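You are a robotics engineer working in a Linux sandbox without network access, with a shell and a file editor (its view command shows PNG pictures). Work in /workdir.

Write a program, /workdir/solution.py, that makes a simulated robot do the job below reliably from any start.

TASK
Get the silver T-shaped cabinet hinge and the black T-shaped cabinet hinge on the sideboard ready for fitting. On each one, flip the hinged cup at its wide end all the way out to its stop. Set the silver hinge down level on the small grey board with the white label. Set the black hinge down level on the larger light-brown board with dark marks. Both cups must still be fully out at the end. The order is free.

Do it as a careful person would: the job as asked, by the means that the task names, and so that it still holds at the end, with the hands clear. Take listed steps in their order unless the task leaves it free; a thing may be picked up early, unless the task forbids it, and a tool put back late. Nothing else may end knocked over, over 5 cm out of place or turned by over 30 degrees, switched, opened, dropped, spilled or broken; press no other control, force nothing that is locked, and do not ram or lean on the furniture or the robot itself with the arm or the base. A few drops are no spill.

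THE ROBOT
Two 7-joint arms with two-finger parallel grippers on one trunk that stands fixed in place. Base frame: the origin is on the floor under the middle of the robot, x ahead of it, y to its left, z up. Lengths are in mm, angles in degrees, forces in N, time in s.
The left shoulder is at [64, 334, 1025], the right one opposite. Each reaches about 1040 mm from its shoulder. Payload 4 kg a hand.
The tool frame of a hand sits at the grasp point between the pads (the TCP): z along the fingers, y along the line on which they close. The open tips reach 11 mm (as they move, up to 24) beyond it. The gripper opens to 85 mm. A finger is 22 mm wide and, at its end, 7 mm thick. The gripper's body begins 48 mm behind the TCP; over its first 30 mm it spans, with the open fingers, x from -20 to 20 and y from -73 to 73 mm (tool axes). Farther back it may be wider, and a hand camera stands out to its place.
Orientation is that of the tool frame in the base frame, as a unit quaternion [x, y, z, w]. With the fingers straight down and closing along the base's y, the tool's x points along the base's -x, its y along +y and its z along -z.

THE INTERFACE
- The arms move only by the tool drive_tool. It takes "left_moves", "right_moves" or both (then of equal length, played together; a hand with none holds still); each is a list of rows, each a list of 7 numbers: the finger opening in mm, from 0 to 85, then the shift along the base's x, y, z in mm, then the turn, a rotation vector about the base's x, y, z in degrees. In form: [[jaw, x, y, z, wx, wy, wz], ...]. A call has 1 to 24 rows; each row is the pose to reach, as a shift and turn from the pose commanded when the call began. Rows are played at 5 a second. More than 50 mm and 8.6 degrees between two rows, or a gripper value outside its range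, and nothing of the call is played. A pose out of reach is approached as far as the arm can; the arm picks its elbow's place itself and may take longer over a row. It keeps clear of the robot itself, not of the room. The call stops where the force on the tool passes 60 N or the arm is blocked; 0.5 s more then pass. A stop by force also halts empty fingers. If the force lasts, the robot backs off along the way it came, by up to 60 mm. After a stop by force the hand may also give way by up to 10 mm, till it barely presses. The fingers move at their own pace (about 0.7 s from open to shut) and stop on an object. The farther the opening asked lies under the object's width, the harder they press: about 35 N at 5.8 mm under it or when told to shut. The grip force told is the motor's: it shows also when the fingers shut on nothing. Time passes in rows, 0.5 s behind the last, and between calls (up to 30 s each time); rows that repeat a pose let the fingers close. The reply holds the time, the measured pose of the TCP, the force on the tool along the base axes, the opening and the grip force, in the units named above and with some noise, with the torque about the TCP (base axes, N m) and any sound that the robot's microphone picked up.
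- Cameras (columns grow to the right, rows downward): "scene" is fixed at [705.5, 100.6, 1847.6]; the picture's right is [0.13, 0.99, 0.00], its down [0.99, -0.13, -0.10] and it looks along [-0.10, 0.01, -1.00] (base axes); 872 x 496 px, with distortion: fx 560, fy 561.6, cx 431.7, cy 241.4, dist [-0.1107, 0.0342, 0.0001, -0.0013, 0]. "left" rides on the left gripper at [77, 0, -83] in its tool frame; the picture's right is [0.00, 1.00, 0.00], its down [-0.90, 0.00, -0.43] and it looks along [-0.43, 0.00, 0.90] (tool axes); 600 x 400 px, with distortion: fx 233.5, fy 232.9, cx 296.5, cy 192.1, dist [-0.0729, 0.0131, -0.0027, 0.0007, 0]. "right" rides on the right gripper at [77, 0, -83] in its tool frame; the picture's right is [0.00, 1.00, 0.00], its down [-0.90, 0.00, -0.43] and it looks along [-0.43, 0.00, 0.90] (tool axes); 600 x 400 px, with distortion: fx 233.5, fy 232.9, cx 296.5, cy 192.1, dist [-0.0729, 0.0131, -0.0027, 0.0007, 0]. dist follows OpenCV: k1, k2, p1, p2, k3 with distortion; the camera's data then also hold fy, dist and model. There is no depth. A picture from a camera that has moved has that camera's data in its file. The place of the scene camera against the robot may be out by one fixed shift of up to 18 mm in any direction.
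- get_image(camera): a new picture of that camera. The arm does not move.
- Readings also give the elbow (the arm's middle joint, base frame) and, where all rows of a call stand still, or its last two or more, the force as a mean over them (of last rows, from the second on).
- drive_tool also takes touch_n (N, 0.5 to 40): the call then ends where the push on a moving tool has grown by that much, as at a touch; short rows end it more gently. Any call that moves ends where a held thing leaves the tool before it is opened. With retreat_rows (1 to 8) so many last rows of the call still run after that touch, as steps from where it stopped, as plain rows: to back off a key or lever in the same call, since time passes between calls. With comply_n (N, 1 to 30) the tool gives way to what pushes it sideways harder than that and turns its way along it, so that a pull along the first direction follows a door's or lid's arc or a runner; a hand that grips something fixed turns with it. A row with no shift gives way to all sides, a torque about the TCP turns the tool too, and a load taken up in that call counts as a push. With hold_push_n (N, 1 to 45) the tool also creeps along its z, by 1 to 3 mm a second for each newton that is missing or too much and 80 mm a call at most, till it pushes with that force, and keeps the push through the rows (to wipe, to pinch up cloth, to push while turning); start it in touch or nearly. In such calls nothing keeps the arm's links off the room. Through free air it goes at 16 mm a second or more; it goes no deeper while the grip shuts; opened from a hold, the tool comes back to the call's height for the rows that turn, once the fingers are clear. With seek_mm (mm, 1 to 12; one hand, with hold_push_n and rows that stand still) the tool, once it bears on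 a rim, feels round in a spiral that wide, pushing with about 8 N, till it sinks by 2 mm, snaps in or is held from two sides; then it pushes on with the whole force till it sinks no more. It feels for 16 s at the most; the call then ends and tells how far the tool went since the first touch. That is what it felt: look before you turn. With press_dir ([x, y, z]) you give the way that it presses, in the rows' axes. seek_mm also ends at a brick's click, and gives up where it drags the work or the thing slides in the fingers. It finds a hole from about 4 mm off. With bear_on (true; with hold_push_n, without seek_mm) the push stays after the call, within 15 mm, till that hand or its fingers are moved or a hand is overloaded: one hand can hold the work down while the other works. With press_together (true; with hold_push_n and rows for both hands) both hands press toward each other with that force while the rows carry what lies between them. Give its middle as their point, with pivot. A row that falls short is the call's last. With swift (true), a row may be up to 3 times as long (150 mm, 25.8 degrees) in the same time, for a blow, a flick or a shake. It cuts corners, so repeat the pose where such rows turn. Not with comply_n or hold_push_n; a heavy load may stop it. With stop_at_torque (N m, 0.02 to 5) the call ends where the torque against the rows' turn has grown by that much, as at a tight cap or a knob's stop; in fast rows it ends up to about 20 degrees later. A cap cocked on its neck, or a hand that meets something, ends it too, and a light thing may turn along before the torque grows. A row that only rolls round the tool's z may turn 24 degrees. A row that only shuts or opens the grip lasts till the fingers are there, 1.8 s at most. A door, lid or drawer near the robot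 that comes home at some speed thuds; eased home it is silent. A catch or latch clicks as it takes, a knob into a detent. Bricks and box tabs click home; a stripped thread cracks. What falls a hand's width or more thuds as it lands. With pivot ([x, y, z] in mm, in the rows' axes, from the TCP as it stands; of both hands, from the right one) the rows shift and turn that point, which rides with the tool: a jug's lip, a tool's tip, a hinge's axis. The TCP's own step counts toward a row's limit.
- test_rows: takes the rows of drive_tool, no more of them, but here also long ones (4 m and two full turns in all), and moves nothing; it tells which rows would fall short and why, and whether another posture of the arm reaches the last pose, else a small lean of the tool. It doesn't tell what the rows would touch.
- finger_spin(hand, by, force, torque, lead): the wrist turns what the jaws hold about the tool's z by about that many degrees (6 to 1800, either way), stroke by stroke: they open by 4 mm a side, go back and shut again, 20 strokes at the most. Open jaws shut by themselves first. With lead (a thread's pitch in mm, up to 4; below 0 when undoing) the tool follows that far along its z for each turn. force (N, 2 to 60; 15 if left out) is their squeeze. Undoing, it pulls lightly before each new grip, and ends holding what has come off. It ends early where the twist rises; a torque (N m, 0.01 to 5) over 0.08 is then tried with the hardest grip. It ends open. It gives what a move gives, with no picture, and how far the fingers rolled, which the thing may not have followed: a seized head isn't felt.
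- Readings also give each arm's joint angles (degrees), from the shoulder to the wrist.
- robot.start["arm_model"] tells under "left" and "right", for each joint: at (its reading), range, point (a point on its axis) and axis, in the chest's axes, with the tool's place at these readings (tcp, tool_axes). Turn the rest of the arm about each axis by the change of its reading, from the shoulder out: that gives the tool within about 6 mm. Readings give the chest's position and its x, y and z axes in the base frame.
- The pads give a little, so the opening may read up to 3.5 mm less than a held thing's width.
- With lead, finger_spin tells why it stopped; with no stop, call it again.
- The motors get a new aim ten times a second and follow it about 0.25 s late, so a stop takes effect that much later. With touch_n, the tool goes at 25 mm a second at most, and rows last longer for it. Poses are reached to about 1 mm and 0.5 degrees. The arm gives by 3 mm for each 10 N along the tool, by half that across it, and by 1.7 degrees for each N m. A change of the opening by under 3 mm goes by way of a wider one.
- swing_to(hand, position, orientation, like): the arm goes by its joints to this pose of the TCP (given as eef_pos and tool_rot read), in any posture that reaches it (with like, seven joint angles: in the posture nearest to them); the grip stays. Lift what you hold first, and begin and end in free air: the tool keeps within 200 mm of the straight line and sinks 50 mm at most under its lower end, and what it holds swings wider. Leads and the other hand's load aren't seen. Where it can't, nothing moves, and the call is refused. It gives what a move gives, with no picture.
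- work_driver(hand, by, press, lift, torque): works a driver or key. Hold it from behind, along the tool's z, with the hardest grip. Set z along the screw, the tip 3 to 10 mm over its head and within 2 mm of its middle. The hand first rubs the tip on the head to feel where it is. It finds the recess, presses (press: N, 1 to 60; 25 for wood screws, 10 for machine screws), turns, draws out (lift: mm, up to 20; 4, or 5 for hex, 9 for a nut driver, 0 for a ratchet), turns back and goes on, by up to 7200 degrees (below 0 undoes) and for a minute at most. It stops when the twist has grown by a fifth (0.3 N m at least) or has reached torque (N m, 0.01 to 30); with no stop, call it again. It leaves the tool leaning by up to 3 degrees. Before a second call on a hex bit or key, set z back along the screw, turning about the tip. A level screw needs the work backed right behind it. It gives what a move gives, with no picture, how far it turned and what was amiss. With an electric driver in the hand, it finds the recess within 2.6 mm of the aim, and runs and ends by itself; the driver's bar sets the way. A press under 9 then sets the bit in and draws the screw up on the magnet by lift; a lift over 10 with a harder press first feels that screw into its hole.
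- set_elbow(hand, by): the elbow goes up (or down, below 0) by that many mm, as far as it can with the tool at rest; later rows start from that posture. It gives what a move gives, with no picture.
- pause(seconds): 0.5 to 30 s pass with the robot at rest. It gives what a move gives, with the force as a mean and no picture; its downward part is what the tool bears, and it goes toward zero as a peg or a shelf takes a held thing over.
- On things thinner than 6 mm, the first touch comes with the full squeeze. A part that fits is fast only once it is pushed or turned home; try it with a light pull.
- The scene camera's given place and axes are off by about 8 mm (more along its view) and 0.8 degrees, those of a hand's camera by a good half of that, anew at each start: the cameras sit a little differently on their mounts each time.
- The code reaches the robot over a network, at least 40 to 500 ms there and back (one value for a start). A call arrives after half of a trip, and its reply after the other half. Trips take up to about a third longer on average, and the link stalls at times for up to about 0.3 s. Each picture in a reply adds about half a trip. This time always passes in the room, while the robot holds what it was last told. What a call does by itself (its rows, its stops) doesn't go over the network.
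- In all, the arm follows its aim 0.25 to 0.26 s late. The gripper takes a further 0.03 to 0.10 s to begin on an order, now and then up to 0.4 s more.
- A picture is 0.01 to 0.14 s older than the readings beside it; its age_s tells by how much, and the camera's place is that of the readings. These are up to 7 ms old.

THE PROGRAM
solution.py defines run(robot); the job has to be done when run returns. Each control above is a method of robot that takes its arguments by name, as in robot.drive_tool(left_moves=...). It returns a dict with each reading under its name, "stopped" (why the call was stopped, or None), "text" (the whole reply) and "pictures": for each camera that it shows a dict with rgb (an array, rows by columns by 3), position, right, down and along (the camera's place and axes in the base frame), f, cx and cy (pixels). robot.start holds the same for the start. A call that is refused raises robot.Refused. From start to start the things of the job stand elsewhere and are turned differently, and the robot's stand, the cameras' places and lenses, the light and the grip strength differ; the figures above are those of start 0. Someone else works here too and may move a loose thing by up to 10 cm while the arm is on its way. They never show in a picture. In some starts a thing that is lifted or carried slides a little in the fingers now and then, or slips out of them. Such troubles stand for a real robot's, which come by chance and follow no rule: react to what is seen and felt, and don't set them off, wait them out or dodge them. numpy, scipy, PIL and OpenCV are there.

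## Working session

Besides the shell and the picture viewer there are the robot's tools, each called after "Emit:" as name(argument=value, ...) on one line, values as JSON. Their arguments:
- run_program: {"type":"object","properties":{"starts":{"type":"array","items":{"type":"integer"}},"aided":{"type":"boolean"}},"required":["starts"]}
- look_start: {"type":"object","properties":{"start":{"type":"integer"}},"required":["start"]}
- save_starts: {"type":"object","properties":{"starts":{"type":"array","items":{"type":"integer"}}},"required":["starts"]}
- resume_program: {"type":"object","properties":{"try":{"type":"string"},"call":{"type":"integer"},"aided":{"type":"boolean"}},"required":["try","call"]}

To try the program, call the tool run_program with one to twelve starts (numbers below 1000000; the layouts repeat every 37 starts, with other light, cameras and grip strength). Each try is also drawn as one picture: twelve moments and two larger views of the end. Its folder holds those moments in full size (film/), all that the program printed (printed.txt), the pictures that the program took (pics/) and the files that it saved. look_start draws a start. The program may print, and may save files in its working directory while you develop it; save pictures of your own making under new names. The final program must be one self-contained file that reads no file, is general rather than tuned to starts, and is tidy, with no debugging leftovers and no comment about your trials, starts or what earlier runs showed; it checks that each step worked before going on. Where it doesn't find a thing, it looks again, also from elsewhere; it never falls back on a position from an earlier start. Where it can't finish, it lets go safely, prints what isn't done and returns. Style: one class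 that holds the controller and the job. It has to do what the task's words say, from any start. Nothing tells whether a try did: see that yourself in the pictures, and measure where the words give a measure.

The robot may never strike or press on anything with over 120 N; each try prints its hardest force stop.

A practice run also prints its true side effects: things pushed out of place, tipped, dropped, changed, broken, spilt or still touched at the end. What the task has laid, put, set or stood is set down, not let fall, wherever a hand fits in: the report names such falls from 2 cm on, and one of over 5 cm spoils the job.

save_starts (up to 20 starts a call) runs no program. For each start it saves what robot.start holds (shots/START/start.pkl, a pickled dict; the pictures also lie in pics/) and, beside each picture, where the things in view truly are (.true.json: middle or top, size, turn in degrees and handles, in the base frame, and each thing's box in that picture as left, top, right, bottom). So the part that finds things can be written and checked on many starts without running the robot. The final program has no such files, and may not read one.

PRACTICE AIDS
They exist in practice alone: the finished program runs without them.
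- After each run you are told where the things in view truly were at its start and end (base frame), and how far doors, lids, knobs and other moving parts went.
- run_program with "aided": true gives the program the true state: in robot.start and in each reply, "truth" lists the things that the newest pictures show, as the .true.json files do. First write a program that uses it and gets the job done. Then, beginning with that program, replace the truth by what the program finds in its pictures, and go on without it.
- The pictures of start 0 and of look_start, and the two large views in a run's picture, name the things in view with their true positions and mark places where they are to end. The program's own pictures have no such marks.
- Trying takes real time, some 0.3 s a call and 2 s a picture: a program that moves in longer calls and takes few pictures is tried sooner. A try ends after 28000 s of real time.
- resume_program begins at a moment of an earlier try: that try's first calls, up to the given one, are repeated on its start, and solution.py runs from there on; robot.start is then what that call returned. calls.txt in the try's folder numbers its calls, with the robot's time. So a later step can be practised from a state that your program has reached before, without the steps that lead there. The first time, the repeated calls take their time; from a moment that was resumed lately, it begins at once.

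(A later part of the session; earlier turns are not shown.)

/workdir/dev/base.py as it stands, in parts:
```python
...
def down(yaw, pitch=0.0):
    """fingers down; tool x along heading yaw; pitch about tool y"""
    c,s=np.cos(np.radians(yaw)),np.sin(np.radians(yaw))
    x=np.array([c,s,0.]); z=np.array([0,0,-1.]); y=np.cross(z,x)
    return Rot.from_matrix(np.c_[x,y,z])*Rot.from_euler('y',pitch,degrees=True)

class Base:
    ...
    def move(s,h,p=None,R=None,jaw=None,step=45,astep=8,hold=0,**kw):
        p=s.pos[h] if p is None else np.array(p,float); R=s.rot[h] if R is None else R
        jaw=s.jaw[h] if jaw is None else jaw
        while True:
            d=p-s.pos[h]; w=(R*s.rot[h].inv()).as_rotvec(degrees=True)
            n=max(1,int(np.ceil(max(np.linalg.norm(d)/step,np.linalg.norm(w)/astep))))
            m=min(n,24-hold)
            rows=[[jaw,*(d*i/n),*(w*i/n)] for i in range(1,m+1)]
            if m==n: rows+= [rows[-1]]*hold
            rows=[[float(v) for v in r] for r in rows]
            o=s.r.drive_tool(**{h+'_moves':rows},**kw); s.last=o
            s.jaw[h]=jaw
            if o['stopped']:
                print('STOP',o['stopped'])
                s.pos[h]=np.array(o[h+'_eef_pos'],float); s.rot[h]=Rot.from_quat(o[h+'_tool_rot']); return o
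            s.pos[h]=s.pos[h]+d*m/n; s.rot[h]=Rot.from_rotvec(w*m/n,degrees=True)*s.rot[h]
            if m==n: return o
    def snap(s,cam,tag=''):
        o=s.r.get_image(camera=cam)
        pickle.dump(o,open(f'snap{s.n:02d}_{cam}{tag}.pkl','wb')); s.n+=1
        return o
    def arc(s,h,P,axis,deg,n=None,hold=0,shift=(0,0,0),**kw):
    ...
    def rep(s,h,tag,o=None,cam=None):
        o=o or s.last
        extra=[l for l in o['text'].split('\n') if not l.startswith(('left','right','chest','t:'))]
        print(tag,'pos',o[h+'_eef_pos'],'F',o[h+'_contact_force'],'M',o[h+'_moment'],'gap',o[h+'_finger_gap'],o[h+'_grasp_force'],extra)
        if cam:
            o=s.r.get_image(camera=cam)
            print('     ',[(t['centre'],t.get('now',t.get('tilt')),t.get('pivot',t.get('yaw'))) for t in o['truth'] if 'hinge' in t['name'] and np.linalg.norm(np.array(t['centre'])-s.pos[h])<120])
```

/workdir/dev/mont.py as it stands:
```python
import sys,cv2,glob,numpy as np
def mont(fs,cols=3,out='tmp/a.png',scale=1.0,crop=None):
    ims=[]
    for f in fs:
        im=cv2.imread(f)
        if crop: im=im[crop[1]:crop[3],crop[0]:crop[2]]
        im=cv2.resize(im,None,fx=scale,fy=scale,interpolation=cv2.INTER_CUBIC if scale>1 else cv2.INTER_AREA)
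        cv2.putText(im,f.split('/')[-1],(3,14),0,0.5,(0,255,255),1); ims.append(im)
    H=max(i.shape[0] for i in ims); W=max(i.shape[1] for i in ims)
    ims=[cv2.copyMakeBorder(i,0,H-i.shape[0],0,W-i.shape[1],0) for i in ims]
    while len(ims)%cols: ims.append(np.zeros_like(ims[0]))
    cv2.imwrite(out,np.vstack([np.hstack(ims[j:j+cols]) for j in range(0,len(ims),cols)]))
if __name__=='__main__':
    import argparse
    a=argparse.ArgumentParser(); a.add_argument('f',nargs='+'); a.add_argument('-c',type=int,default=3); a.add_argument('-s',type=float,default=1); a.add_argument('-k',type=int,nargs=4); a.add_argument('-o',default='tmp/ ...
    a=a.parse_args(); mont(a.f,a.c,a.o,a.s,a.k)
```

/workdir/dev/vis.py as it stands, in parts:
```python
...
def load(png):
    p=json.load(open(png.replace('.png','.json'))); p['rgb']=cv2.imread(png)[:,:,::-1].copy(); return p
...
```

```bash
cd /workdir; cat > dev/kin.py <<'EOF'
import numpy as np, pickle
from scipy.spatial.transform import Rotation as Rot
class Kin:
    def __init__(s,start,h):
        m=start['arm_model'][h]; s.at=np.radians(m['at']); s.rng=np.radians(m['range'])
        c=np.array(start['chest position'])
        s.pt=np.array(m['point'])+c; s.ax=np.array(m['axis']); s.ax/=np.linalg.norm(s.ax,axis=1)[:,None]
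        s.tcp=np.array(m['tcp'])+c; s.R=np.array(m['tool_axes']).T
    def fk(s,q):
        N=len(q); R=np.tile(np.eye(3),(N,1,1)); t=np.zeros((N,3)); A=[];P=[]
        for j in range(7):
            A.append(R@s.ax[j]); P.append(R@s.pt[j]+t)
            R=R@Rot.from_rotvec(np.outer(q[:,j]-s.at[j],s.ax[j])).as_matrix()
            t=P[-1]-R@s.pt[j]
        return R@s.tcp+t,R@s.R,np.stack(A,1),np.stack(P,1)
    def step(s,q,p,R,w=300.,lam=20.):
        pp,RR,A,P=s.fk(q)
        e=np.c_[p-pp,w*Rot.from_matrix(R@RR.transpose(0,2,1)).as_rotvec()]
        J=np.concatenate([np.cross(A,pp[:,None]-P),w*A],2).transpose(0,2,1)
        dq=(J.transpose(0,2,1)@np.linalg.solve(J@J.transpose(0,2,1)+lam**2*np.eye(6),e[...,None]))[...,0]
        return dq,e
EOF
python3 -c "
import sys; sys.path.insert(0,'dev')
from kin import *
from base import down
st=pickle.load(open('shots/0/start.pkl','rb'))
def follow(K,q0,p1,R1,n=30):
    q=np.radians([q0]); p0,R0,_,_=K.fk(q); w=(R1*Rot.from_matrix(R0[0]).inv()).as_rotvec()
    for i in range(1,n+1):
        for k in range(3):
            dq,e=K.step(q,p0+(p1-p0)*i/n,(Rot.from_rotvec(w*i/n).as_matrix()@R0)); q=np.clip(q+dq,K.rng[:,0],K.rng[:,1])
    return np.degrees(q).round(1),e.round(1)
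K=Kin(st,'right')
print(K.fk(np.radians([[-4.0, 53.3, -80.9, 92.8, 62.5, 47.1, 164.1],[-21.3, 56.7, -99.4, 50.3, 68.2, 117.1, -37.0]]))[0])
print(follow(K,[-4.0, 53.3, -80.9, 92.8, 62.5, 47.1, 164.1],np.array([483.3, -87.8, 1114.1]),Rot.from_quat([-0.555, 0.775, 0.175, 0.247])), [-32.0, 60.4, -119.1, 93.0, 58.9, 78.4, 175.4])
K=Kin(st,'left')
print(follow(K,st['left_joint angles'],np.array([516.0, 206.9, 1046.7]),Rot.from_quat([0.165, 0.986, 0.001, 0.0])), [-0.5, 24.9, -24.6, 76.9, 10.3, 80.4, 175.2])
import glob
prev=None
for f in sorted(glob.glob('runs/002_start0/*.pkl')):
    o=pickle.load(open(f,'rb')); q=o['left_joint angles']; p=np.array(o['left_eef_pos']); R=Rot.from_quat(o['left_tool_rot'])
    c=o['pictures']['left']
    print(q, follow(K,prev,p,R)[0] if prev else '', (K.fk(np.radians([q]))[0]-p).round(1), R.inv().apply(c['position']-p).round(1), R.inv().apply(c['along']).round(4))
    prev=q
for i in range(20):
    st=pickle.load(open(f'shots/{i}/start.pkl','rb'))
    print(i,st['left_joint angles'],st['right_joint angles'],[ (Rot.from_quat(st[h+'_tool_rot']).inv().apply(st[h]['position']-st[h+'_eef_pos']).round(1), st[h]['f']) for h in ('left','right')])
"
```

```text
[[ 484.80019461  112.52070772  983.34108434]
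 [ 599.86800292 -299.9282704  1100.04988821]]
(array([[ -32.9,   59.2, -117.7,   93. ,   57.3,   76.7,  175. ]]), array([[ 0. , -0. ,  0. , -1.7, -5. ,  7.6]])) [-32.0, 60.4, -119.1, 93.0, 58.9, 78.4, 175.4]
(array([[  7.6,  23.4, -11.6,  77.2,   4.8,  79.8, 175. ]]), array([[  0. ,   0.1,  -0. ,  -0.1,   0.1, -27.8]])) [-0.5, 24.9, -24.6, 76.9, 10.3, 80.4, 175.2]Traceback (most recent call last):
  File "<string>", line 20, in <module>
    o=pickle.load(open(f,'rb')); q=o['left_joint angles']; p=np.array(o['left_eef_pos']); R=Rot.from_quat(o['left_tool_rot'])
                                   ~^^^^^^^^^^^^^^^^^^^^^
KeyError: 'left_joint angles'
```

```bash
cd /workdir; python3 -c "
import sys; sys.path.insert(0,'dev')
from kin import *
import glob
o=pickle.load(open('runs/002_start0/snap00_left.pkl','rb')); print(o.keys(), o['pictures']['left'].keys())
for i in range(20):
    st=pickle.load(open(f'shots/{i}/start.pkl','rb'))
    print(i,st['left_joint angles'],st['right_joint angles'],[ (Rot.from_quat(st[h+'_tool_rot']).inv().apply(st[h]['position']-st[h+'_eef_pos']).round(1).tolist(), Rot.from_quat(st[h+'_tool_rot']).inv().apply(st[h]['along']).round(3).tolist(), st[h]['f']) for h in ('left','right')], st['scene']['f'])
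"; python3 dev/mont.py shots/{1,2,5,10,15,17}/pics/000_{left,right}.png -c 4 -s 0.8
```

```text
dict_keys(['stopped', 'text', 'taken', 'truth', 'pictures']) dict_keys(['position', 'right', 'down', 'along', 'f', 'cx', 'cy', 'fy', 'dist', 'model', 'age_s', 'rgb'])Traceback (most recent call last):
  File "<string>", line 8, in <module>
    print(i,st['left_joint angles'],st['right_joint angles'],[ (Rot.from_quat(st[h+'_tool_rot']).inv().apply(st[h]['position']-st[h+'_eef_pos']).round(1).tolist(), Rot.from_quat(st[h+'_tool_rot']).inv().apply(st[h]['along']).round(3).tolist(), st[h]['f']) for h in ('left','right')], st['scene']['f'])
                                                                                                             ~~^^^
KeyError: 'left'
```

View /workdir/tmp/a.png

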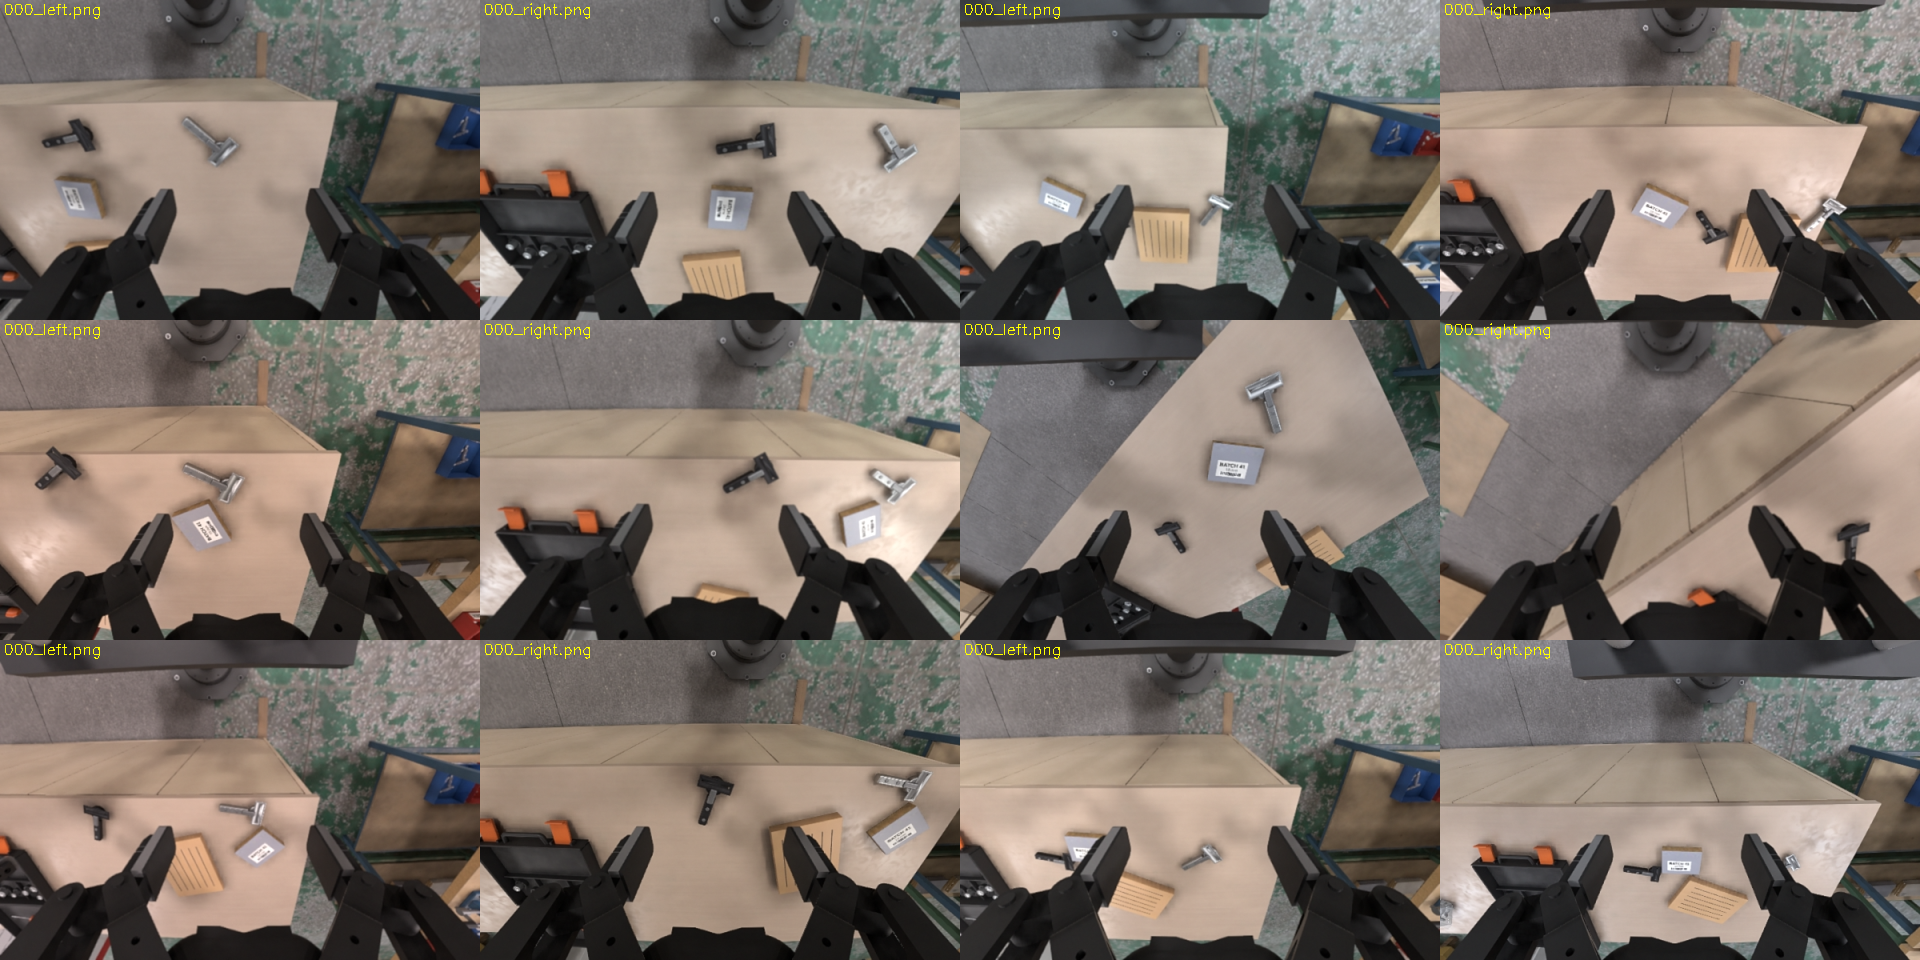

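```bash
cd /workdir; python3 -c "
import sys; sys.path.insert(0,'dev')
from kin import *
for i in range(20):
    st=pickle.load(open(f'shots/{i}/start.pkl','rb')); P=st['pictures']
    print(i,st['left_joint angles'],st['right_joint angles'],[ (Rot.from_quat(st[h+'_tool_rot']).inv().apply(P[h]['position']-st[h+'_eef_pos']).round(1).tolist(), Rot.from_quat(st[h+'_tool_rot']).inv().apply(P[h]['along']).round(3).tolist(), P[h]['f'], st[h+'_finger_gap']) for h in ('left','right')], P['scene']['f'])
" | cut -c1-260
cat > dev/e1.py <<'EOF'
def run(robot):
    b=Base(robot)
    c=np.array([558,193,927.]); yaw=-19
    u=np.array([np.cos(np.radians(yaw)),np.sin(np.radians(yaw)),0]); v=np.array([-u[1],u[0],0]); Z=np.array([0,0,1.])
    P=c-44*u; P[2]=934
    h='left'
    def T(t): return Rot.from_rotvec(t*v,degrees=True)*down(yaw)
    b.move(h,P+[0,0,200],down(90)); b.move(h,P+[0,100,100],down(yaw)); print(b.last[h+'_joint angles'])
    for g in (85,74,62,40,17):
        b.move(h,[520,290,950],jaw=g,hold=4)
        o=b.move(h,[520,290,925],step=1.1,touch_n=3); b.rep(h,f'touch{g}')
        b.move(h,[520,290,950])
    b.move(h,P+[0,100,100],jaw=74)
    Ro=Rot.from_rotvec(u*35,degrees=True)*down(yaw-90)
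    b.move('right',P-v*150+Z*150,Ro)
    b.move('right',P-v*110+Z*50,Ro)
    def mid(a): a=np.radians(a); return P+12*(-u*np.cos(a)+Z*np.sin(a))
    for a0,t0,sw in ((0,-35,45),(45,-35,45)):
        R=T(t0); z=R.apply([0,0,1])
        tcp=mid(a0)-z*(18-7)
        b.move(h,tcp+Z*40,R); b.move(h,tcp,hold=2); b.rep(h,'at',cam='right')
        b.move(h,jaw=52,hold=5); b.rep(h,'grip',cam='right')
        b.arc(h,P,v,sw,hold=3,shift=Z*1.5); b.rep(h,'arc',cam='right')
        if a0==0:
            b.move(h,jaw=74,hold=4); b.rep(h,'open',cam='right')
    for k in range(9):
        b.arc(h,P,v,2.5,hold=3); b.rep(h,f'arc{k}',cam='right')
    b.move(h,jaw=74,hold=4); b.rep(h,'open',cam='right')
    b.move(h,b.pos[h]+Z*60+u*20,T(0),jaw=85); b.rep(h,'up',cam='right'); b.snap(h)
EOF
cat dev/base.py dev/e1.py > solution.py
```

```text
0 [46.8, -2.1, 19.1, 75.6, 0.7, 106.3, 152.5] [40.4, 13.4, -0.1, 70.4, 0.0, 96.2, 139.5] [([75.7, -0.9, -83.7], [-0.43, -0.002, 0.903], 233.5, 85.4), ([76.2, 0.7, -82.7], [-0.43, -0.001, 0.903], 233.5, 85.1)] 560.0
1 [4.0, 12.5, -24.4, 73.7, 5.1, 94.9, 152.6] [-4.7, 12.8, -34.6, 77.4, 7.2, 92.0, 151.1] [([78.4, 1.5, -84.1], [-0.431, -0.001, 0.902], 233.5, 85.3), ([77.6, -1.3, -82.9], [-0.431, -0.001, 0.902], 233.5, 85.1)] 616.8
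2 [-61.4, 21.7, -103.1, 77.0, 22.1, 106.9, 144.1] [44.6, 19.2, -0.7, 61.7, 0.2, 99.1, 134.8] [([78.3, -1.1, -83.9], [-0.43, -0.001, 0.903], 233.5, 85.5), ([75.9, -0.7, -83.0], [-0.43, -0.002, 0.903], 233.5, 85.5)] 519.7
3 [34.1, 2.7, 2.9, 79.6, -0.1, 97.7, 148.8] [-7.9, 18.8, -46.6, 80.7, 13.6, 86.2, 142.0] [([76.6, -1.8, -83.9], [-0.43, -0.002, 0.903], 233.5, 85.0), ([75.8, 0.2, -82.8], [-0.43, -0.002, 0.903], 233.5, 85.2)] 572.3
4 [-12.9, -1.4, 6.0, 75.8, 0.1, 105.6, -161.0] [48.8, 21.8, 1.8, 64.1, -0.7, 94.1, 132.9] [([78.3, -1.0, -83.8], [-0.432, -0.001, 0.902], 233.5, 85.3), ([75.8, -0.7, -82.9], [-0.432, -0.001, 0.902], 233.5, 85.2)] 458.1
5 [3.3, 13.7, -27.0, 76.7, 6.2, 91.0, 150.5] [-32.9, 15.5, -67.8, 79.1, 14.4, 94.8, 147.0] [([75.5, -0.1, -83.7], [-0.43, -0.001, 0.903], 233.5, 85.4), ([77.2, 1.0, -83.0], [-0.43, -0.001, 0.903], 233.5, 85.3)] 602.1
6 [29.1, 27.0, -14.2, 54.2, 6.5, 99.5, 139.2] [108.1, -29.4, 58.6, 85.3, 26.4, 109.0, 136.1] [([74.5, 1.6, -79.9], [-0.43, -0.0, 0.903], 233.5, 85.2), ([78.0, 0.0, -82.7], [-0.43, -0.0, 0.903], 233.5, 85.4)] 587.1
7 [-45.5, 19.9, -87.9, 73.8, 20.6, 104.5, 143.0] [20.6, 22.6, -19.1, 70.2, 7.2, 88.3, 141.4] [([75.2, -1.2, -84.0], [-0.429, -0.0, 0.903], 233.5, 85.1), ([76.3, 1.3, -82.9], [-0.43, 0.0, 0.903], 233.5, 85.5)] 616.8
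8 [0.1, 14.5, -32.3, 72.6, 7.7, 95.1, 149.1] [-7.5, 14.6, -39.4, 83.8, 9.2, 84.8, 148.2] [([75.7, 1.2, -83.8], [-0.431, -0.001, 0.903], 233.5, 85.4), ([77.8, 0.6, -82.5], [-0.431, -0.002, 0.902], 233.5, 85.3)] 540.4
9 [26.3, -0.7, -1.8, 80.2, 0.0, 100.4, 151.9] [17.8, 21.6, -21.8, 68.1, 7.9, 91.7, 142.0] [([78.9, 0.2, -83.8], [-0.431, -0.001, 0.903], 233.5, 85.1), ([76.9, -1.5, -82.7], [-0.431, -0.001, 0.902], 233.5, 85.4)] 616.8
10 [-40.3, -4.3, -13.3, 83.7, -1.0, 100.5, -153.2] [50.1, 24.7, -0.1, 65.5, 0.0, 89.7, 129.8] [([75.3, 0.8, -83.9], [-0.431, 0.001, 0.902], 233.5, 85.3), ([77.8, 1.1, -82.8], [-0.431, 0.001, 0.902], 233.5, 85.1)] 541.1
11 [52.6, 14.3, 85.9, 86.4, -14.3, 92.5, -147.4] [49.7, 21.9, 3.1, 69.9, -1.1, 88.2, 133.1] [([78.6, -0.2, -83.9], [-0.43, 0.0, 0.903], 233.5, 85.2), ([76.7, -1.6, -83.0], [-0.43, 0.0, 0.903], 233.5, 85.1)] 616.8
12 [-19.5, 9.8, -44.6, 83.9, 6.9, 89.1, 155.2] [-1.8, 13.9, -33.1, 76.7, 7.6, 91.6, 149.6] [([77.9, 1.2, -84.0], [-0.432, -0.0, 0.902], 233.5, 85.4), ([77.4, -0.7, -83.0], [-0.432, -0.0, 0.902], 233.5, 85.2)] 616.8
13 [4.8, 17.8, -32.3, 71.6, 9.4, 93.2, 144.8] [-13.3, 14.8, -47.2, 76.3, 10.8, 93.5, 147.6] [([78.5, 1.3, -84.3], [-0.431, 0.001, 0.902], 233.5, 84.9), ([77.8, -1.2, -82.9], [-0.431, 0.001, 0.902], 233.5, 85.0)] 442.0
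14 [-16.4, 18.4, -54.6, 83.2, 15.0, 86.0, 142.2] [-1.3, 16.4, -36.7, 74.9, 9.7, 91.9, 146.0] [([78.9, -0.1, -84.0], [-0.43, -0.001, 0.903], 233.5, 85.2), ([76.4, -1.4, -82.7], [-0.43, -0.001, 0.903], 233.5, 84.9)] 616.2
15 [38.9, 1.8, 9.2, 74.7, -0.3, 103.5, 150.3] [0.6, 15.0, -32.6, 72.6, 8.0, 94.6, 148.4] [([79.0, 0.4, -84.0], [-0.43, 0.0, 0.903], 233.5, 85.1), ([76.8, -1.2, -83.0], [-0.431, 0.0, 0.902], 233.5, 85.3)] 548.4
16 [31.4, 26.5, -8.3, 48.2, 3.8, 105.5, 142.2] [112.1, -17.1, 79.3, 88.9, 16.9, 94.2, 148.0] [([75.6, -0.5, -83.7], [-0.429, -0.0, 0.903], 233.5, 85.3), ([76.5, 1.0, -82.7], [-0.43, -0.0, 0.903], 233.5, 84.8)] 410.5
17 [37.0, 12.6, -2.9, 64.7, 0.6, 102.7, 140.3] [40.7, -1.6, 12.8, 78.4, 0.4, 103.1, 152.2] [([75.7, -0.5, -83.8], [-0.431, 0.0, 0.902], 233.5, 85.2), ([76.0, 0.6, -83.0], [-0.431, -0.0, 0.902], 233.5, 85.1)] 598.6
18 [-50.9, 22.6, -94.8, 80.3, 22.9, 100.8, 140.2] [6.1, 17.9, -30.5, 73.1, 9.0, 91.3, 144.8] [([75.5, 1.3, -83.7], [-0.431, 0.001, 0.902], 233.5, 85.2), ([77.6, 0.7, -82.9], [-0.43, 0.0, 0.903], 233.5, 85.2)] 616.8
19 [-44.1, 18.3, -81.8, 82.5, 18.2, 94.5, 144.3] [39.1, 16.6, -4.3, 57.3, 1.3, 106.1, 137.1] [([78.3, 1.3, -83.9], [-0.43, -0.0, 0.903], 233.5, 85.0), ([77.8, -1.2, -82.6], [-0.43, 0.0, 0.903], 233.5, 85.2)] 430.0
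```

Emit:
run_program(starts=[0], aided=true)

```text
start 0: the program ran to its end; ended at 100 s after 59 calls; force stops 0; side effects: cup of cup hinge was not taken as far as it goes; cup of cup hinge was not taken as far as it goes; picture: runs/005_start0/film.png
truly, at the start (base frame, mm): cup hinge cup middle [508.0, 210.0, 927.0], turned to -0.0 degrees (shut 0.0, open 100.0); cup hinge middle [558.0, 193.0, 927.0], turned -19.0 degrees; board coupon middle [663.0, 57.0, 929.0], turned -49.0 degrees; cup hinge cup middle [650.0, -53.0, 927.0], turned to -0.0 degrees (shut 0.0, open 100.0); cup hinge middle [681.0, -96.0, 927.0], turned -55.0 degrees; rough beech front middle [785.0, 295.0, 930.0], turned -37.0 degrees
truly, at the end (base frame, mm): cup hinge cup middle [508.0, 210.0, 927.0], turned to -0.0 degrees (shut 0.0, open 100.0); cup hinge middle [558.0, 193.0, 927.0], turned -19.0 degrees; board coupon middle [663.0, 57.0, 929.0], turned -49.0 degrees; cup hinge cup middle [650.0, -53.0, 927.0], turned to -0.0 degrees (shut 0.0, open 100.0); cup hinge middle [681.0, -96.0, 927.0], turned -55.0 degrees; rough beech front middle [785.0, 295.0, 930.0], turned -37.0 degrees
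truly, parts that move: cup hinge cup turns from 0 (shut) to 100 (open) degrees: -0 at the start, -0 to -0 on the way, -0 at the end; cup hinge cup turns from 0 (shut) to 100 (open) degrees: -0 at the start, -0 to -0 on the way, -0 at the end
[]
      [([508.0, 210.0, 927.0], -0.0, [516.0, 207.0, 934.0]), ([558.0, 193.0, 927.0], 0, -19.0)]
grip pos [430.0, 107.3, 1084.2] F [-7.3, -1.3, 11.2] M [-0.26, 0.4, -0.18] gap 53.3 3.6 []
      [([508.0, 210.0, 927.0], -0.0, [516.0, 207.0, 934.0]), ([558.0, 193.0, 927.0], 0, -19.0)]
arc pos [449.2, 103.6, 1085.7] F [0.7, 0.4, 0.0] M [0.04, 0.01, -0.04] gap 52.6 0.0 []
      [([508.0, 210.0, 927.0], -0.0, [516.0, 207.0, 934.0]), ([558.0, 193.0, 927.0], 0, -19.0)]
arc0 pos [450.7, 103.3, 1085.2] F [-0.3, 0.3, 1.1] M [0.0, -0.04, -0.01] gap 52.6 0.1 []
      [([508.0, 210.0, 927.0], -0.0, [516.0, 207.0, 934.0]), ([558.0, 193.0, 927.0], 0, -19.0)]
arc1 pos [451.0, 103.3, 1085.7] F [-0.4, 0.2, 0.7] M [-0.01, 0.03, 0.03] gap 52.6 0.0 []
      [([508.0, 210.0, 927.0], -0.0, [516.0, 207.0, 934.0]), ([558.0, 193.0, 927.0], 0, -19.0)]
arc2 pos [451.0, 104.8, 1084.8] F [-0.6, 0.2, 0.2] M [0.01, 0.01, 0.01] gap 52.6 0.1 []
      [([508.0, 210.0, 927.0], -0.0, [516.0, 207.0, 934.0]), ([558.0, 193.0, 927.0], 0, -19.0)]
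arc3 pos [450.3, 107.0, 1083.8] F [-0.1, 0.2, -0.2] M [-0.02, -0.01, 0.01] gap 52.6 0.1 []
      [([508.0, 210.0, 927.0], -0.0, [516.0, 207.0, 934.0]), ([558.0, 193.0, 927.0], 0, -19.0)]
arc4 pos [448.8, 107.4, 1081.5] F [1.1, 0.3, 0.1] M [0.03, 0.0, 0.01] gap 52.6 0.1 []
      [([508.0, 210.0, 927.0], -0.0, [516.0, 207.0, 934.0]), ([558.0, 193.0, 927.0], 0, -19.0)]
arc5 pos [447.0, 108.5, 1079.5] F [-0.4, -0.2, 0.4] M [-0.01, -0.01, -0.01] gap 52.6 0.0 []
      [([508.0, 210.0, 927.0], -0.0, [516.0, 207.0, 934.0]), ([558.0, 193.0, 927.0], 0, -19.0)]
arc6 pos [445.0, 109.0, 1077.1] F [1.0, -0.3, 0.0] M [0.04, -0.01, 0.01] gap 52.6 0.1 []
      [([508.0, 210.0, 927.0], -0.0, [516.0, 207.0, 934.0]), ([558.0, 193.0, 927.0], 0, -19.0)]
arc7 pos [443.0, 109.2, 1075.5] F [-0.5, -0.3, -0.2] M [0.0, 0.02, 0.02] gap 52.6 0.0 []
      [([508.0, 210.0, 927.0], -0.0, [516.0, 207.0, 934.0]), ([558.0, 193.0, 927.0], 0, -19.0)]
arc8 pos [441.8, 109.7, 1073.2] F [0.2, 1.2, 0.5] M [0.01, 0.02, 0.02] gap 52.6 0.1 []
      [([508.0, 210.0, 927.0], -0.0, [516.0, 207.0, 934.0]), ([558.0, 193.0, 927.0], 0, -19.0)]
open pos [440.9, 110.4, 1073.1] F [-0.2, -0.2, 0.2] M [0.0, -0.01, 0.01] gap 74.2 0.2 []
      [([508.0, 210.0, 927.0], -0.0, [516.0, 207.0, 934.0]), ([558.0, 193.0, 927.0], 0, -19.0)]
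up pos [460.1, 102.9, 1132.9] F [0.1, 0.7, 0.2] M [-0.03, 0.02, 0.02] gap 85.1 0.0 []
      [([508.0, 210.0, 927.0], -0.0, [516.0, 207.0, 934.0]), ([558.0, 193.0, 927.0], 0, -19.0)]
```

```bash
cd /workdir; head -24 runs/005_start0/printed.txt | cut -c1-400
```

```text
[153.1, -46.0, 68.7, 72.1, 49.2, 117.2, 175.5]
touch85 pos [451.6, 186.5, 1052.7] F [-0.3, -0.6, 0.2] M [-0.02, 0.0, -0.04] gap 85.4 0.0 []
touch74 pos [451.3, 187.0, 1052.4] F [0.4, 0.2, -0.3] M [0.02, 0.0, -0.01] gap 74.4 0.1 []
touch62 pos [451.4, 186.8, 1052.7] F [-0.1, -0.3, 0.2] M [0.0, 0.0, 0.0] gap 62.3 0.1 []
touch40 pos [451.6, 186.7, 1052.2] F [0.7, 0.2, -0.1] M [-0.01, -0.01, 0.01] gap 40.3 0.0 []
touch17 pos [451.3, 186.7, 1052.0] F [0.3, 0.4, 0.1] M [0.0, 0.0, 0.0] gap 17.1 0.1 []
at pos [427.6, 106.9, 1073.4] F [-4.7, -3.0, 6.5] M [-0.21, 0.17, -0.01] gap 77.5 3.6 []
      [([508.0, 210.0, 927.0], -0.0, [516.0, 207.0, 934.0]), ([558.0, 193.0, 927.0], 0, -19.0)]
grip pos [424.2, 105.2, 1075.5] F [-11.9, -3.6, 11.7] M [-0.29, 0.31, -0.22] gap 56.1 6.8 []
      [([508.0, 210.0, 927.0], -0.0, [516.0, 207.0, 934.0]), ([558.0, 193.0, 927.0], 0, -19.0)]
arc pos [441.7, 106.1, 1082.3] F [-0.1, -0.3, -0.1] M [0.01, 0.0, 0.01] gap 52.7 0.0 []
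      [([508.0, 210.0, 927.0], -0.0, [516.0, 207.0, 934.0]), ([558.0, 193.0, 927.0], 0, -19.0)]
open pos [441.7, 106.1, 1082.5] F [0.1, -0.1, 0.2] M [0.0, 0.02, -0.01] gap 74.9 0.0 []
      [([508.0, 210.0, 927.0], -0.0, [516.0, 207.0, 934.0]), ([558.0, 193.0, 927.0], 0, -19.0)]
at pos [431.5, 108.3, 1082.7] F [-2.6, -1.4, 6.4] M [-0.15, 0.23, -0.02] gap 76.6 2.6 []
      [([508.0, 210.0, 927.0], -0.0, [516.0, 207.0, 934.0]), ([558.0, 193.0, 927.0], 0, -19.0)]
grip pos [430.0, 107.3, 1084.2] F [-7.3, -1.3, 11.2] M [-0.26, 0.4, -0.18] gap 53.3 3.6 []
      [([508.0, 210.0, 927.0], -0.0, [516.0, 207.0, 934.0]), ([558.0, 193.0, 927.0], 0, -19.0)]
arc pos [449.2, 103.6, 1085.7] F [0.7, 0.4, 0.0] M [0.04, 0.01, -0.04] gap 52.6 0.0 []
      [([508.0, 210.0, 927.0], -0.0, [516.0, 207.0, 934.0]), ([558.0, 193.0, 927.0], 0, -19.0)]
arc0 pos [450.7, 103.3, 1085.2] F [-0.3, 0.3, 1.1] M [0.0, -0.04, -0.01] gap 52.6 0.1 []
      [([508.0, 210.0, 927.0], -0.0, [516.0, 207.0, 934.0]), ([558.0, 193.0, 927.0], 0, -19.0)]
arc1 pos [451.0, 103.3, 1085.7] F [-0.4, 0.2, 0.7] M [-0.01, 0.03, 0.03] gap 52.6 0.0 []
      [([508.0, 210.0, 927.0], -0.0, [516.0, 207.0, 934.0]), ([558.0, 193.0, 927.0], 0, -19.0)]
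```

View /workdir/runs/005_start0/film.png

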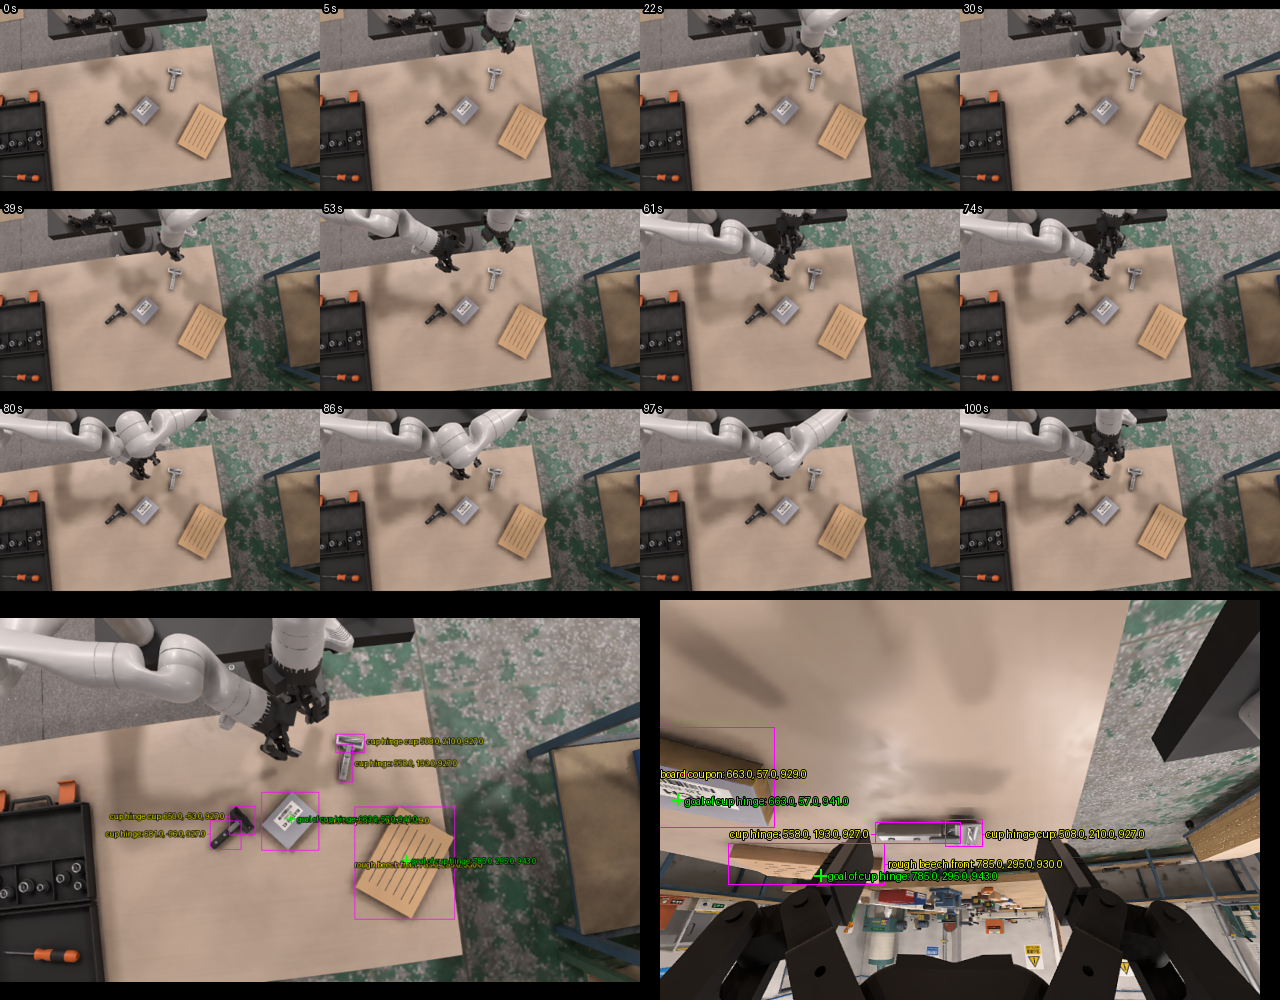

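```bash
cd /workdir; python3 - <<'EOF'
s=open('dev/base.py').read()
s=s.replace("""            s.jaw[h]=jaw
            if o['stopped']:""","""            s.jaw[h]=jaw
            if 'out of reach' in o['text']: raise RuntimeError(o['text'])
            if o['stopped']:""")
s=s.replace("""        o=s.r.get_image(camera=cam)
        pickle.dump(o""","""        o=s.r.get_image(camera=cam); o['last']={k:v for k,v in s.last.items() if k!='pictures'}
        pickle.dump(o""")
open('dev/base.py','w').write(s)
s=open('dev/e1.py').read()
s=s.replace("b.move(h,P+[0,0,200],down(90)); b.move","b.snap(h); b.move(h,P+[0,0,200],down(-100)); b.snap(h); b.move")
s=s.replace("b.move(h,P+[0,100,100],jaw=74)","b.move(h,P+[0,100,100],jaw=74); b.snap(h)")
open('dev/e1.py','w').write(s)
EOF
cat dev/base.py dev/e1.py > solution.py
```

```text
(no output)
```

Emit:
run_program(starts=[0], aided=true)

```text
start 0: the program ran to its end; ended at 94 s after 62 calls; force stops 0; side effects: cup of cup hinge was not taken as far as it goes; picture: runs/006_start0/film.png
truly, at the start (base frame, mm): cup hinge cup middle [508.0, 210.0, 927.0], turned to -0.0 degrees (shut 0.0, open 100.0); cup hinge middle [558.0, 193.0, 927.0], turned -19.0 degrees; board coupon middle [663.0, 57.0, 929.0], turned -49.0 degrees; cup hinge cup middle [650.0, -53.0, 927.0], turned to -0.0 degrees (shut 0.0, open 100.0); cup hinge middle [681.0, -96.0, 927.0], turned -55.0 degrees; rough beech front middle [785.0, 295.0, 930.0], turned -37.0 degrees
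truly, at the end (base frame, mm): cup hinge cup middle [515.0, 209.0, 944.0], turned to 100.0 degrees (shut 0.0, open 100.0); cup hinge middle [563.0, 195.0, 927.0], turned -16.0 degrees; board coupon middle [663.0, 57.0, 929.0], turned -49.0 degrees; cup hinge cup middle [650.0, -53.0, 927.0], turned to -0.0 degrees (shut 0.0, open 100.0); cup hinge middle [681.0, -96.0, 927.0], turned -55.0 degrees; rough beech front middle [785.0, 295.0, 930.0], turned -37.0 degrees
truly, parts that move: cup hinge cup turns from 0 (shut) to 100 (open) degrees: -0 at the start, -0 to -0 on the way, -0 at the end; cup hinge cup turns from 0 (shut) to 100 (open) degrees: -0 at the start, -0 to -0 on the way, -0 at the end; cup hinge cup turns from 0 (shut) to 100 (open) degrees: -0 at the start, -0 to -0 on the way, -0 at the end; cup hinge cup turns from 0 (shut) to 100 (open) degrees: -0 at the start, -0 to -0 on the way, -0 at the end; cup hinge cup turns from 0 (shut) to 100 (open) degrees: -0 at the start, -0 to -0 on the way, -0 at the end; cup hinge cup turns from 0 (shut) to 100 (open) degrees: 38.9 at the start, 38.9 to 38.9 on the way, 38.9 at the end; cup hinge cup turns from 0 (shut) to 100 (open) degrees: 38.9 at the start, 38.9 to 38.9 on the way, 38.9 at the end; cup hinge cup turns from 0 (shut) to 100 (open) degrees: 83.2 at the start, 83.2 to 100 on the way, 100 at the end
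 [([508.0, 211.0, 936.0], 38.9, [519.0, 208.0, 936.0]), ([561.0, 196.0, 928.0], 1, -16.0)]
grip pos [501.2, 212.7, 952.5] F [-0.4, 0.5, -0.1] M [-0.01, -0.01, 0.0] gap 62.3 31.0 []
      [([508.0, 210.0, 936.0], 38.9, [519.0, 207.0, 936.0]), ([562.0, 195.0, 928.0], 1, -16.0)]
arc pos [517.3, 207.0, 959.7] F [-0.1, -0.8, 3.0] M [-0.06, 0.0, -0.03] gap 62.3 30.8 []
      [([512.0, 209.0, 942.0], 83.2, [520.0, 207.0, 934.0]), ([562.0, 195.0, 928.0], 2, -16.0)]
arc0 pos [518.7, 206.8, 959.7] F [0.3, 1.1, 3.8] M [-0.03, -0.03, 0.0] gap 62.3 30.3 []
      [([512.0, 209.0, 943.0], 85.6, [520.0, 207.0, 934.0]), ([562.0, 195.0, 928.0], 2, -16.0)]
arc1 pos [519.4, 206.4, 959.7] F [-0.4, 0.8, 4.4] M [-0.04, -0.04, 0.03] gap 62.3 30.9 []
      [([512.0, 208.0, 943.0], 87.4, [520.0, 207.0, 934.0]), ([562.0, 195.0, 928.0], 2, -16.0)]
arc2 pos [520.8, 205.8, 959.7] F [-0.6, 0.2, 3.7] M [-0.07, -0.04, 0.01] gap 62.3 30.4 []
      [([513.0, 208.0, 943.0], 89.7, [520.0, 207.0, 934.0]), ([562.0, 195.0, 928.0], 2, -16.0)]
arc3 pos [521.6, 205.4, 959.5] F [0.2, 0.7, 3.9] M [-0.05, 0.01, 0.0] gap 62.3 30.2 []
      [([513.0, 208.0, 943.0], 91.5, [520.0, 207.0, 934.0]), ([562.0, 195.0, 928.0], 2, -16.0)]
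arc4 pos [522.4, 205.2, 959.4] F [0.1, -0.6, 3.8] M [-0.09, -0.04, 0.0] gap 62.3 30.4 []
      [([514.0, 208.0, 944.0], 93.6, [520.0, 207.0, 934.0]), ([562.0, 195.0, 928.0], 2, -16.0)]
arc5 pos [523.6, 204.7, 959.2] F [-0.5, 0.3, 5.6] M [-0.04, 0.02, -0.02] gap 62.3 31.1 []
      [([514.0, 208.0, 944.0], 96.0, [520.0, 207.0, 934.0]), ([563.0, 195.0, 928.0], 2, -16.0)]
arc6 pos [524.6, 204.5, 959.1] F [0.1, -0.5, 5.9] M [-0.09, 0.0, 0.02] gap 62.3 30.9 []
      [([515.0, 208.0, 944.0], 97.8, [520.0, 207.0, 934.0]), ([563.0, 195.0, 928.0], 2, -16.0)]
arc7 pos [525.3, 204.3, 958.9] F [0.3, -0.5, 6.8] M [-0.08, 0.0, 0.03] gap 62.3 30.7 []
      [([515.0, 208.0, 944.0], 99.8, [520.0, 207.0, 934.0]), ([562.0, 195.0, 928.0], 2, -16.0)]
arc8 pos [525.8, 204.0, 958.6] F [-0.4, -0.6, 5.5] M [-0.06, -0.04, -0.02] gap 61.9 30.2 []
      [([515.0, 208.0, 944.0], 100.0, [520.0, 207.0, 934.0]), ([563.0, 195.0, 928.0], 2, -16.0)]
open pos [525.9, 203.9, 958.8] F [0.0, 0.9, -0.3] M [-0.01, 0.04, -0.02] gap 74.1 0.1 []
      [([515.0, 209.0, 944.0], 100.0, [520.0, 207.0, 934.0]), ([563.0, 195.0, 927.0], 0, -16.0)]
up pos [545.2, 196.4, 1016.1] F [-0.1, -0.6, -0.5] M [0.04, -0.01, 0.0] gap 84.6 0.1 []
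      [([515.0, 209.0, 944.0], 100.0, [520.0, 207.0, 934.0]), ([563.0, 195.0, 927.0], 0, -16.0)]
```

```bash
cd /workdir; head -18 runs/006_start0/printed.txt | cut -c1-400; ls runs/006_start0 runs/006_start0/pics | tr '\n' ' '; python3 dev/mont.py $(ls runs/006_start0/pics/*right.png | sed -n '2,4p;6,8p;17,19p') -c 3 -s 2.5 -k 170 150 430 330;  python3 -c "
import sys; sys.path.insert(0,'dev')
from kin import *
import glob
K=Kin(pickle.load(open('shots/0/start.pkl','rb')),'left')
for f in sorted(glob.glob('runs/006_start0/*.pkl')):
    oo=pickle.load(open(f,'rb')); o=oo['last']; q=o['left_joint angles']; p=np.array(o['left_eef_pos']); R=Rot.from_quat(o['left_tool_rot'])
    c=oo['pictures']['left']
    print(q, (K.fk(np.radians([q]))[0]-p).round(1), R.inv().apply(c['position']-p).round(1), R.inv().apply(c['along']).round(4), R.inv().apply(c['right']).round(4))
"
```

```text
[36.6, 26.3, 53.0, 84.0, -21.3, 80.1, 36.1]
STOP stopped in row 20 (left hand): the force on the tool changed by as much as was asked; the commanded pose now lies on the row's line, as far along as the tool got
touch85 pos [520.1, 290.7, 930.8] F [0.4, -0.7, 0.2] M [-0.01, 0.0, -0.02] gap 85.4 0.0 ["stopped in row 20 (left hand): the force on the tool changed by as much as was asked; the commanded pose now lies on the row's line, as far along as the tool got"]
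STOP stopped in row 17 (left hand): the force on the tool changed by as much as was asked; the commanded pose now lies on the row's line, as far along as the tool got
touch74 pos [519.7, 289.4, 934.8] F [-0.5, 0.2, 0.7] M [0.01, 0.02, -0.02] gap 74.2 0.5 ["stopped in row 17 (left hand): the force on the tool changed by as much as was asked; the commanded pose now lies on the row's line, as far along as the tool got"]
STOP stopped in row 14 (left hand): the force on the tool changed by as much as was asked; the commanded pose now lies on the row's line, as far along as the tool got
touch62 pos [520.1, 290.0, 938.1] F [0.2, -0.1, 0.6] M [0.01, 0.02, 0.01] gap 62.4 0.1 ["stopped in row 14 (left hand): the force on the tool changed by as much as was asked; the commanded pose now lies on the row's line, as far along as the tool got"]
STOP stopped in row 9 (left hand): the force on the tool changed by as much as was asked; the commanded pose now lies on the row's line, as far along as the tool got
touch40 pos [520.2, 290.6, 942.2] F [0.5, 0.5, 0.1] M [0.01, 0.02, 0.02] gap 40.2 0.0 ["stopped in row 9 (left hand): the force on the tool changed by as much as was asked; the commanded pose now lies on the row's line, as far along as the tool got"]
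STOP stopped in row 9 (left hand): the force on the tool changed by as much as was asked; the commanded pose now lies on the row's line, as far along as the tool got
touch17 pos [520.4, 289.9, 944.2] F [-0.2, 0.4, 0.4] M [0.0, 0.01, -0.02] gap 17.3 0.1 ["stopped in row 9 (left hand): the force on the tool changed by as much as was asked; the commanded pose now lies on the row's line, as far along as the tool got"]
at pos [499.0, 213.5, 942.6] F [0.1, 0.1, -0.7] M [-0.02, 0.0, -0.01] gap 74.1 0.0 []
      [([509.0, 207.0, 927.0], -0.0, [517.0, 204.0, 934.0]), ([560.0, 194.0, 927.0], 0, -14.0)]
grip pos [498.8, 213.2, 942.7] F [-0.3, -0.8, 1.2] M [-0.01, 0.01, 0.0] gap 62.9 32.2 []
      [([511.0, 209.0, 927.0], -0.0, [519.0, 207.0, 934.0]), ([562.0, 195.0, 928.0], 0, -16.0)]
arc pos [508.9, 210.0, 956.4] F [-1.3, 0.1, 2.9] M [-0.03, -0.05, 0.0] gap 62.6 31.7 []
      [([508.0, 211.0, 936.0], 38.9, [519.0, 207.0, 936.0]), ([561.0, 195.0, 928.0], 2, -16.0)]
open pos [509.8, 209.0, 954.6] F [-0.3, -0.2, 0.5] M [0.04, 0.0, 0.03] gap 73.9 0.1 []
runs/006_start0: calls.txt film film.png pics printed.txt snap00_left.pkl snap01_left.pkl snap02_left.pkl snap03_left.pkl solution.py  runs/006_start0/pics: 000_left.json 000_left.png 000_right.json 000_right.png 000_scene.json 000_scene.png 001_left.json 001_left.png 003_left.json 003_left.png 027_left.json 027_left.png 034_right.json 034_right.png 036_right.json 036_right.png 039_right.json 039_right.png 041_right.json 041_right.png 045_right.json 045_right.png 047_right.json 047_right.png 050_right.json 050_right.png 052_right.json 052_right.png 054_right.json 054_right.png 057_right.json 057_right.png 059_right.json 059_right.png 061_right.json 061_right.png 064_right.json 064_right.png 066_right.json 066_right.png 068_right.json 068_right.png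 071_right.json 071_right.png 073_right.json 073_right.png 075_right.json 075_right.png 077_left.json 077_left.png [46.8, -2.1, 19.1, 75.6, 0.7, 106.3, 152.5] [[ 0.1 -0.   0.1]] [ 75.6  -0.9 -83.6] [-0.4301 -0.0013  0.9028] [-2.0e-04  1.0e+00  1.4e-03]
[34.6, 23.8, 34.2, 63.1, -13.0, 96.7, 95.7] [[ 0.5 -0.1 -0.2]] [ 78.3  -0.8 -83.5] [-0.4296 -0.0029  0.903 ] [-0.0036  1.      0.0015]
[35.0, 25.5, 49.9, 84.2, -19.7, 79.2, 34.7] [[ 0.5 -0.2  0.2]] [ 78.5   0.1 -83.3] [-0.4333  0.0035  0.9013] [ 0.0013  0.9999 -0.0033]
[39.6, 31.5, 42.5, 76.2, -21.3, 80.3, 21.0] [[ 0.4  0.1 -0.2]] [ 78.5   0.5 -82.8] [-4.312e-01 -6.000e-04  9.022e-01] [-6.e-04  1.e+00  5.e-04]
```

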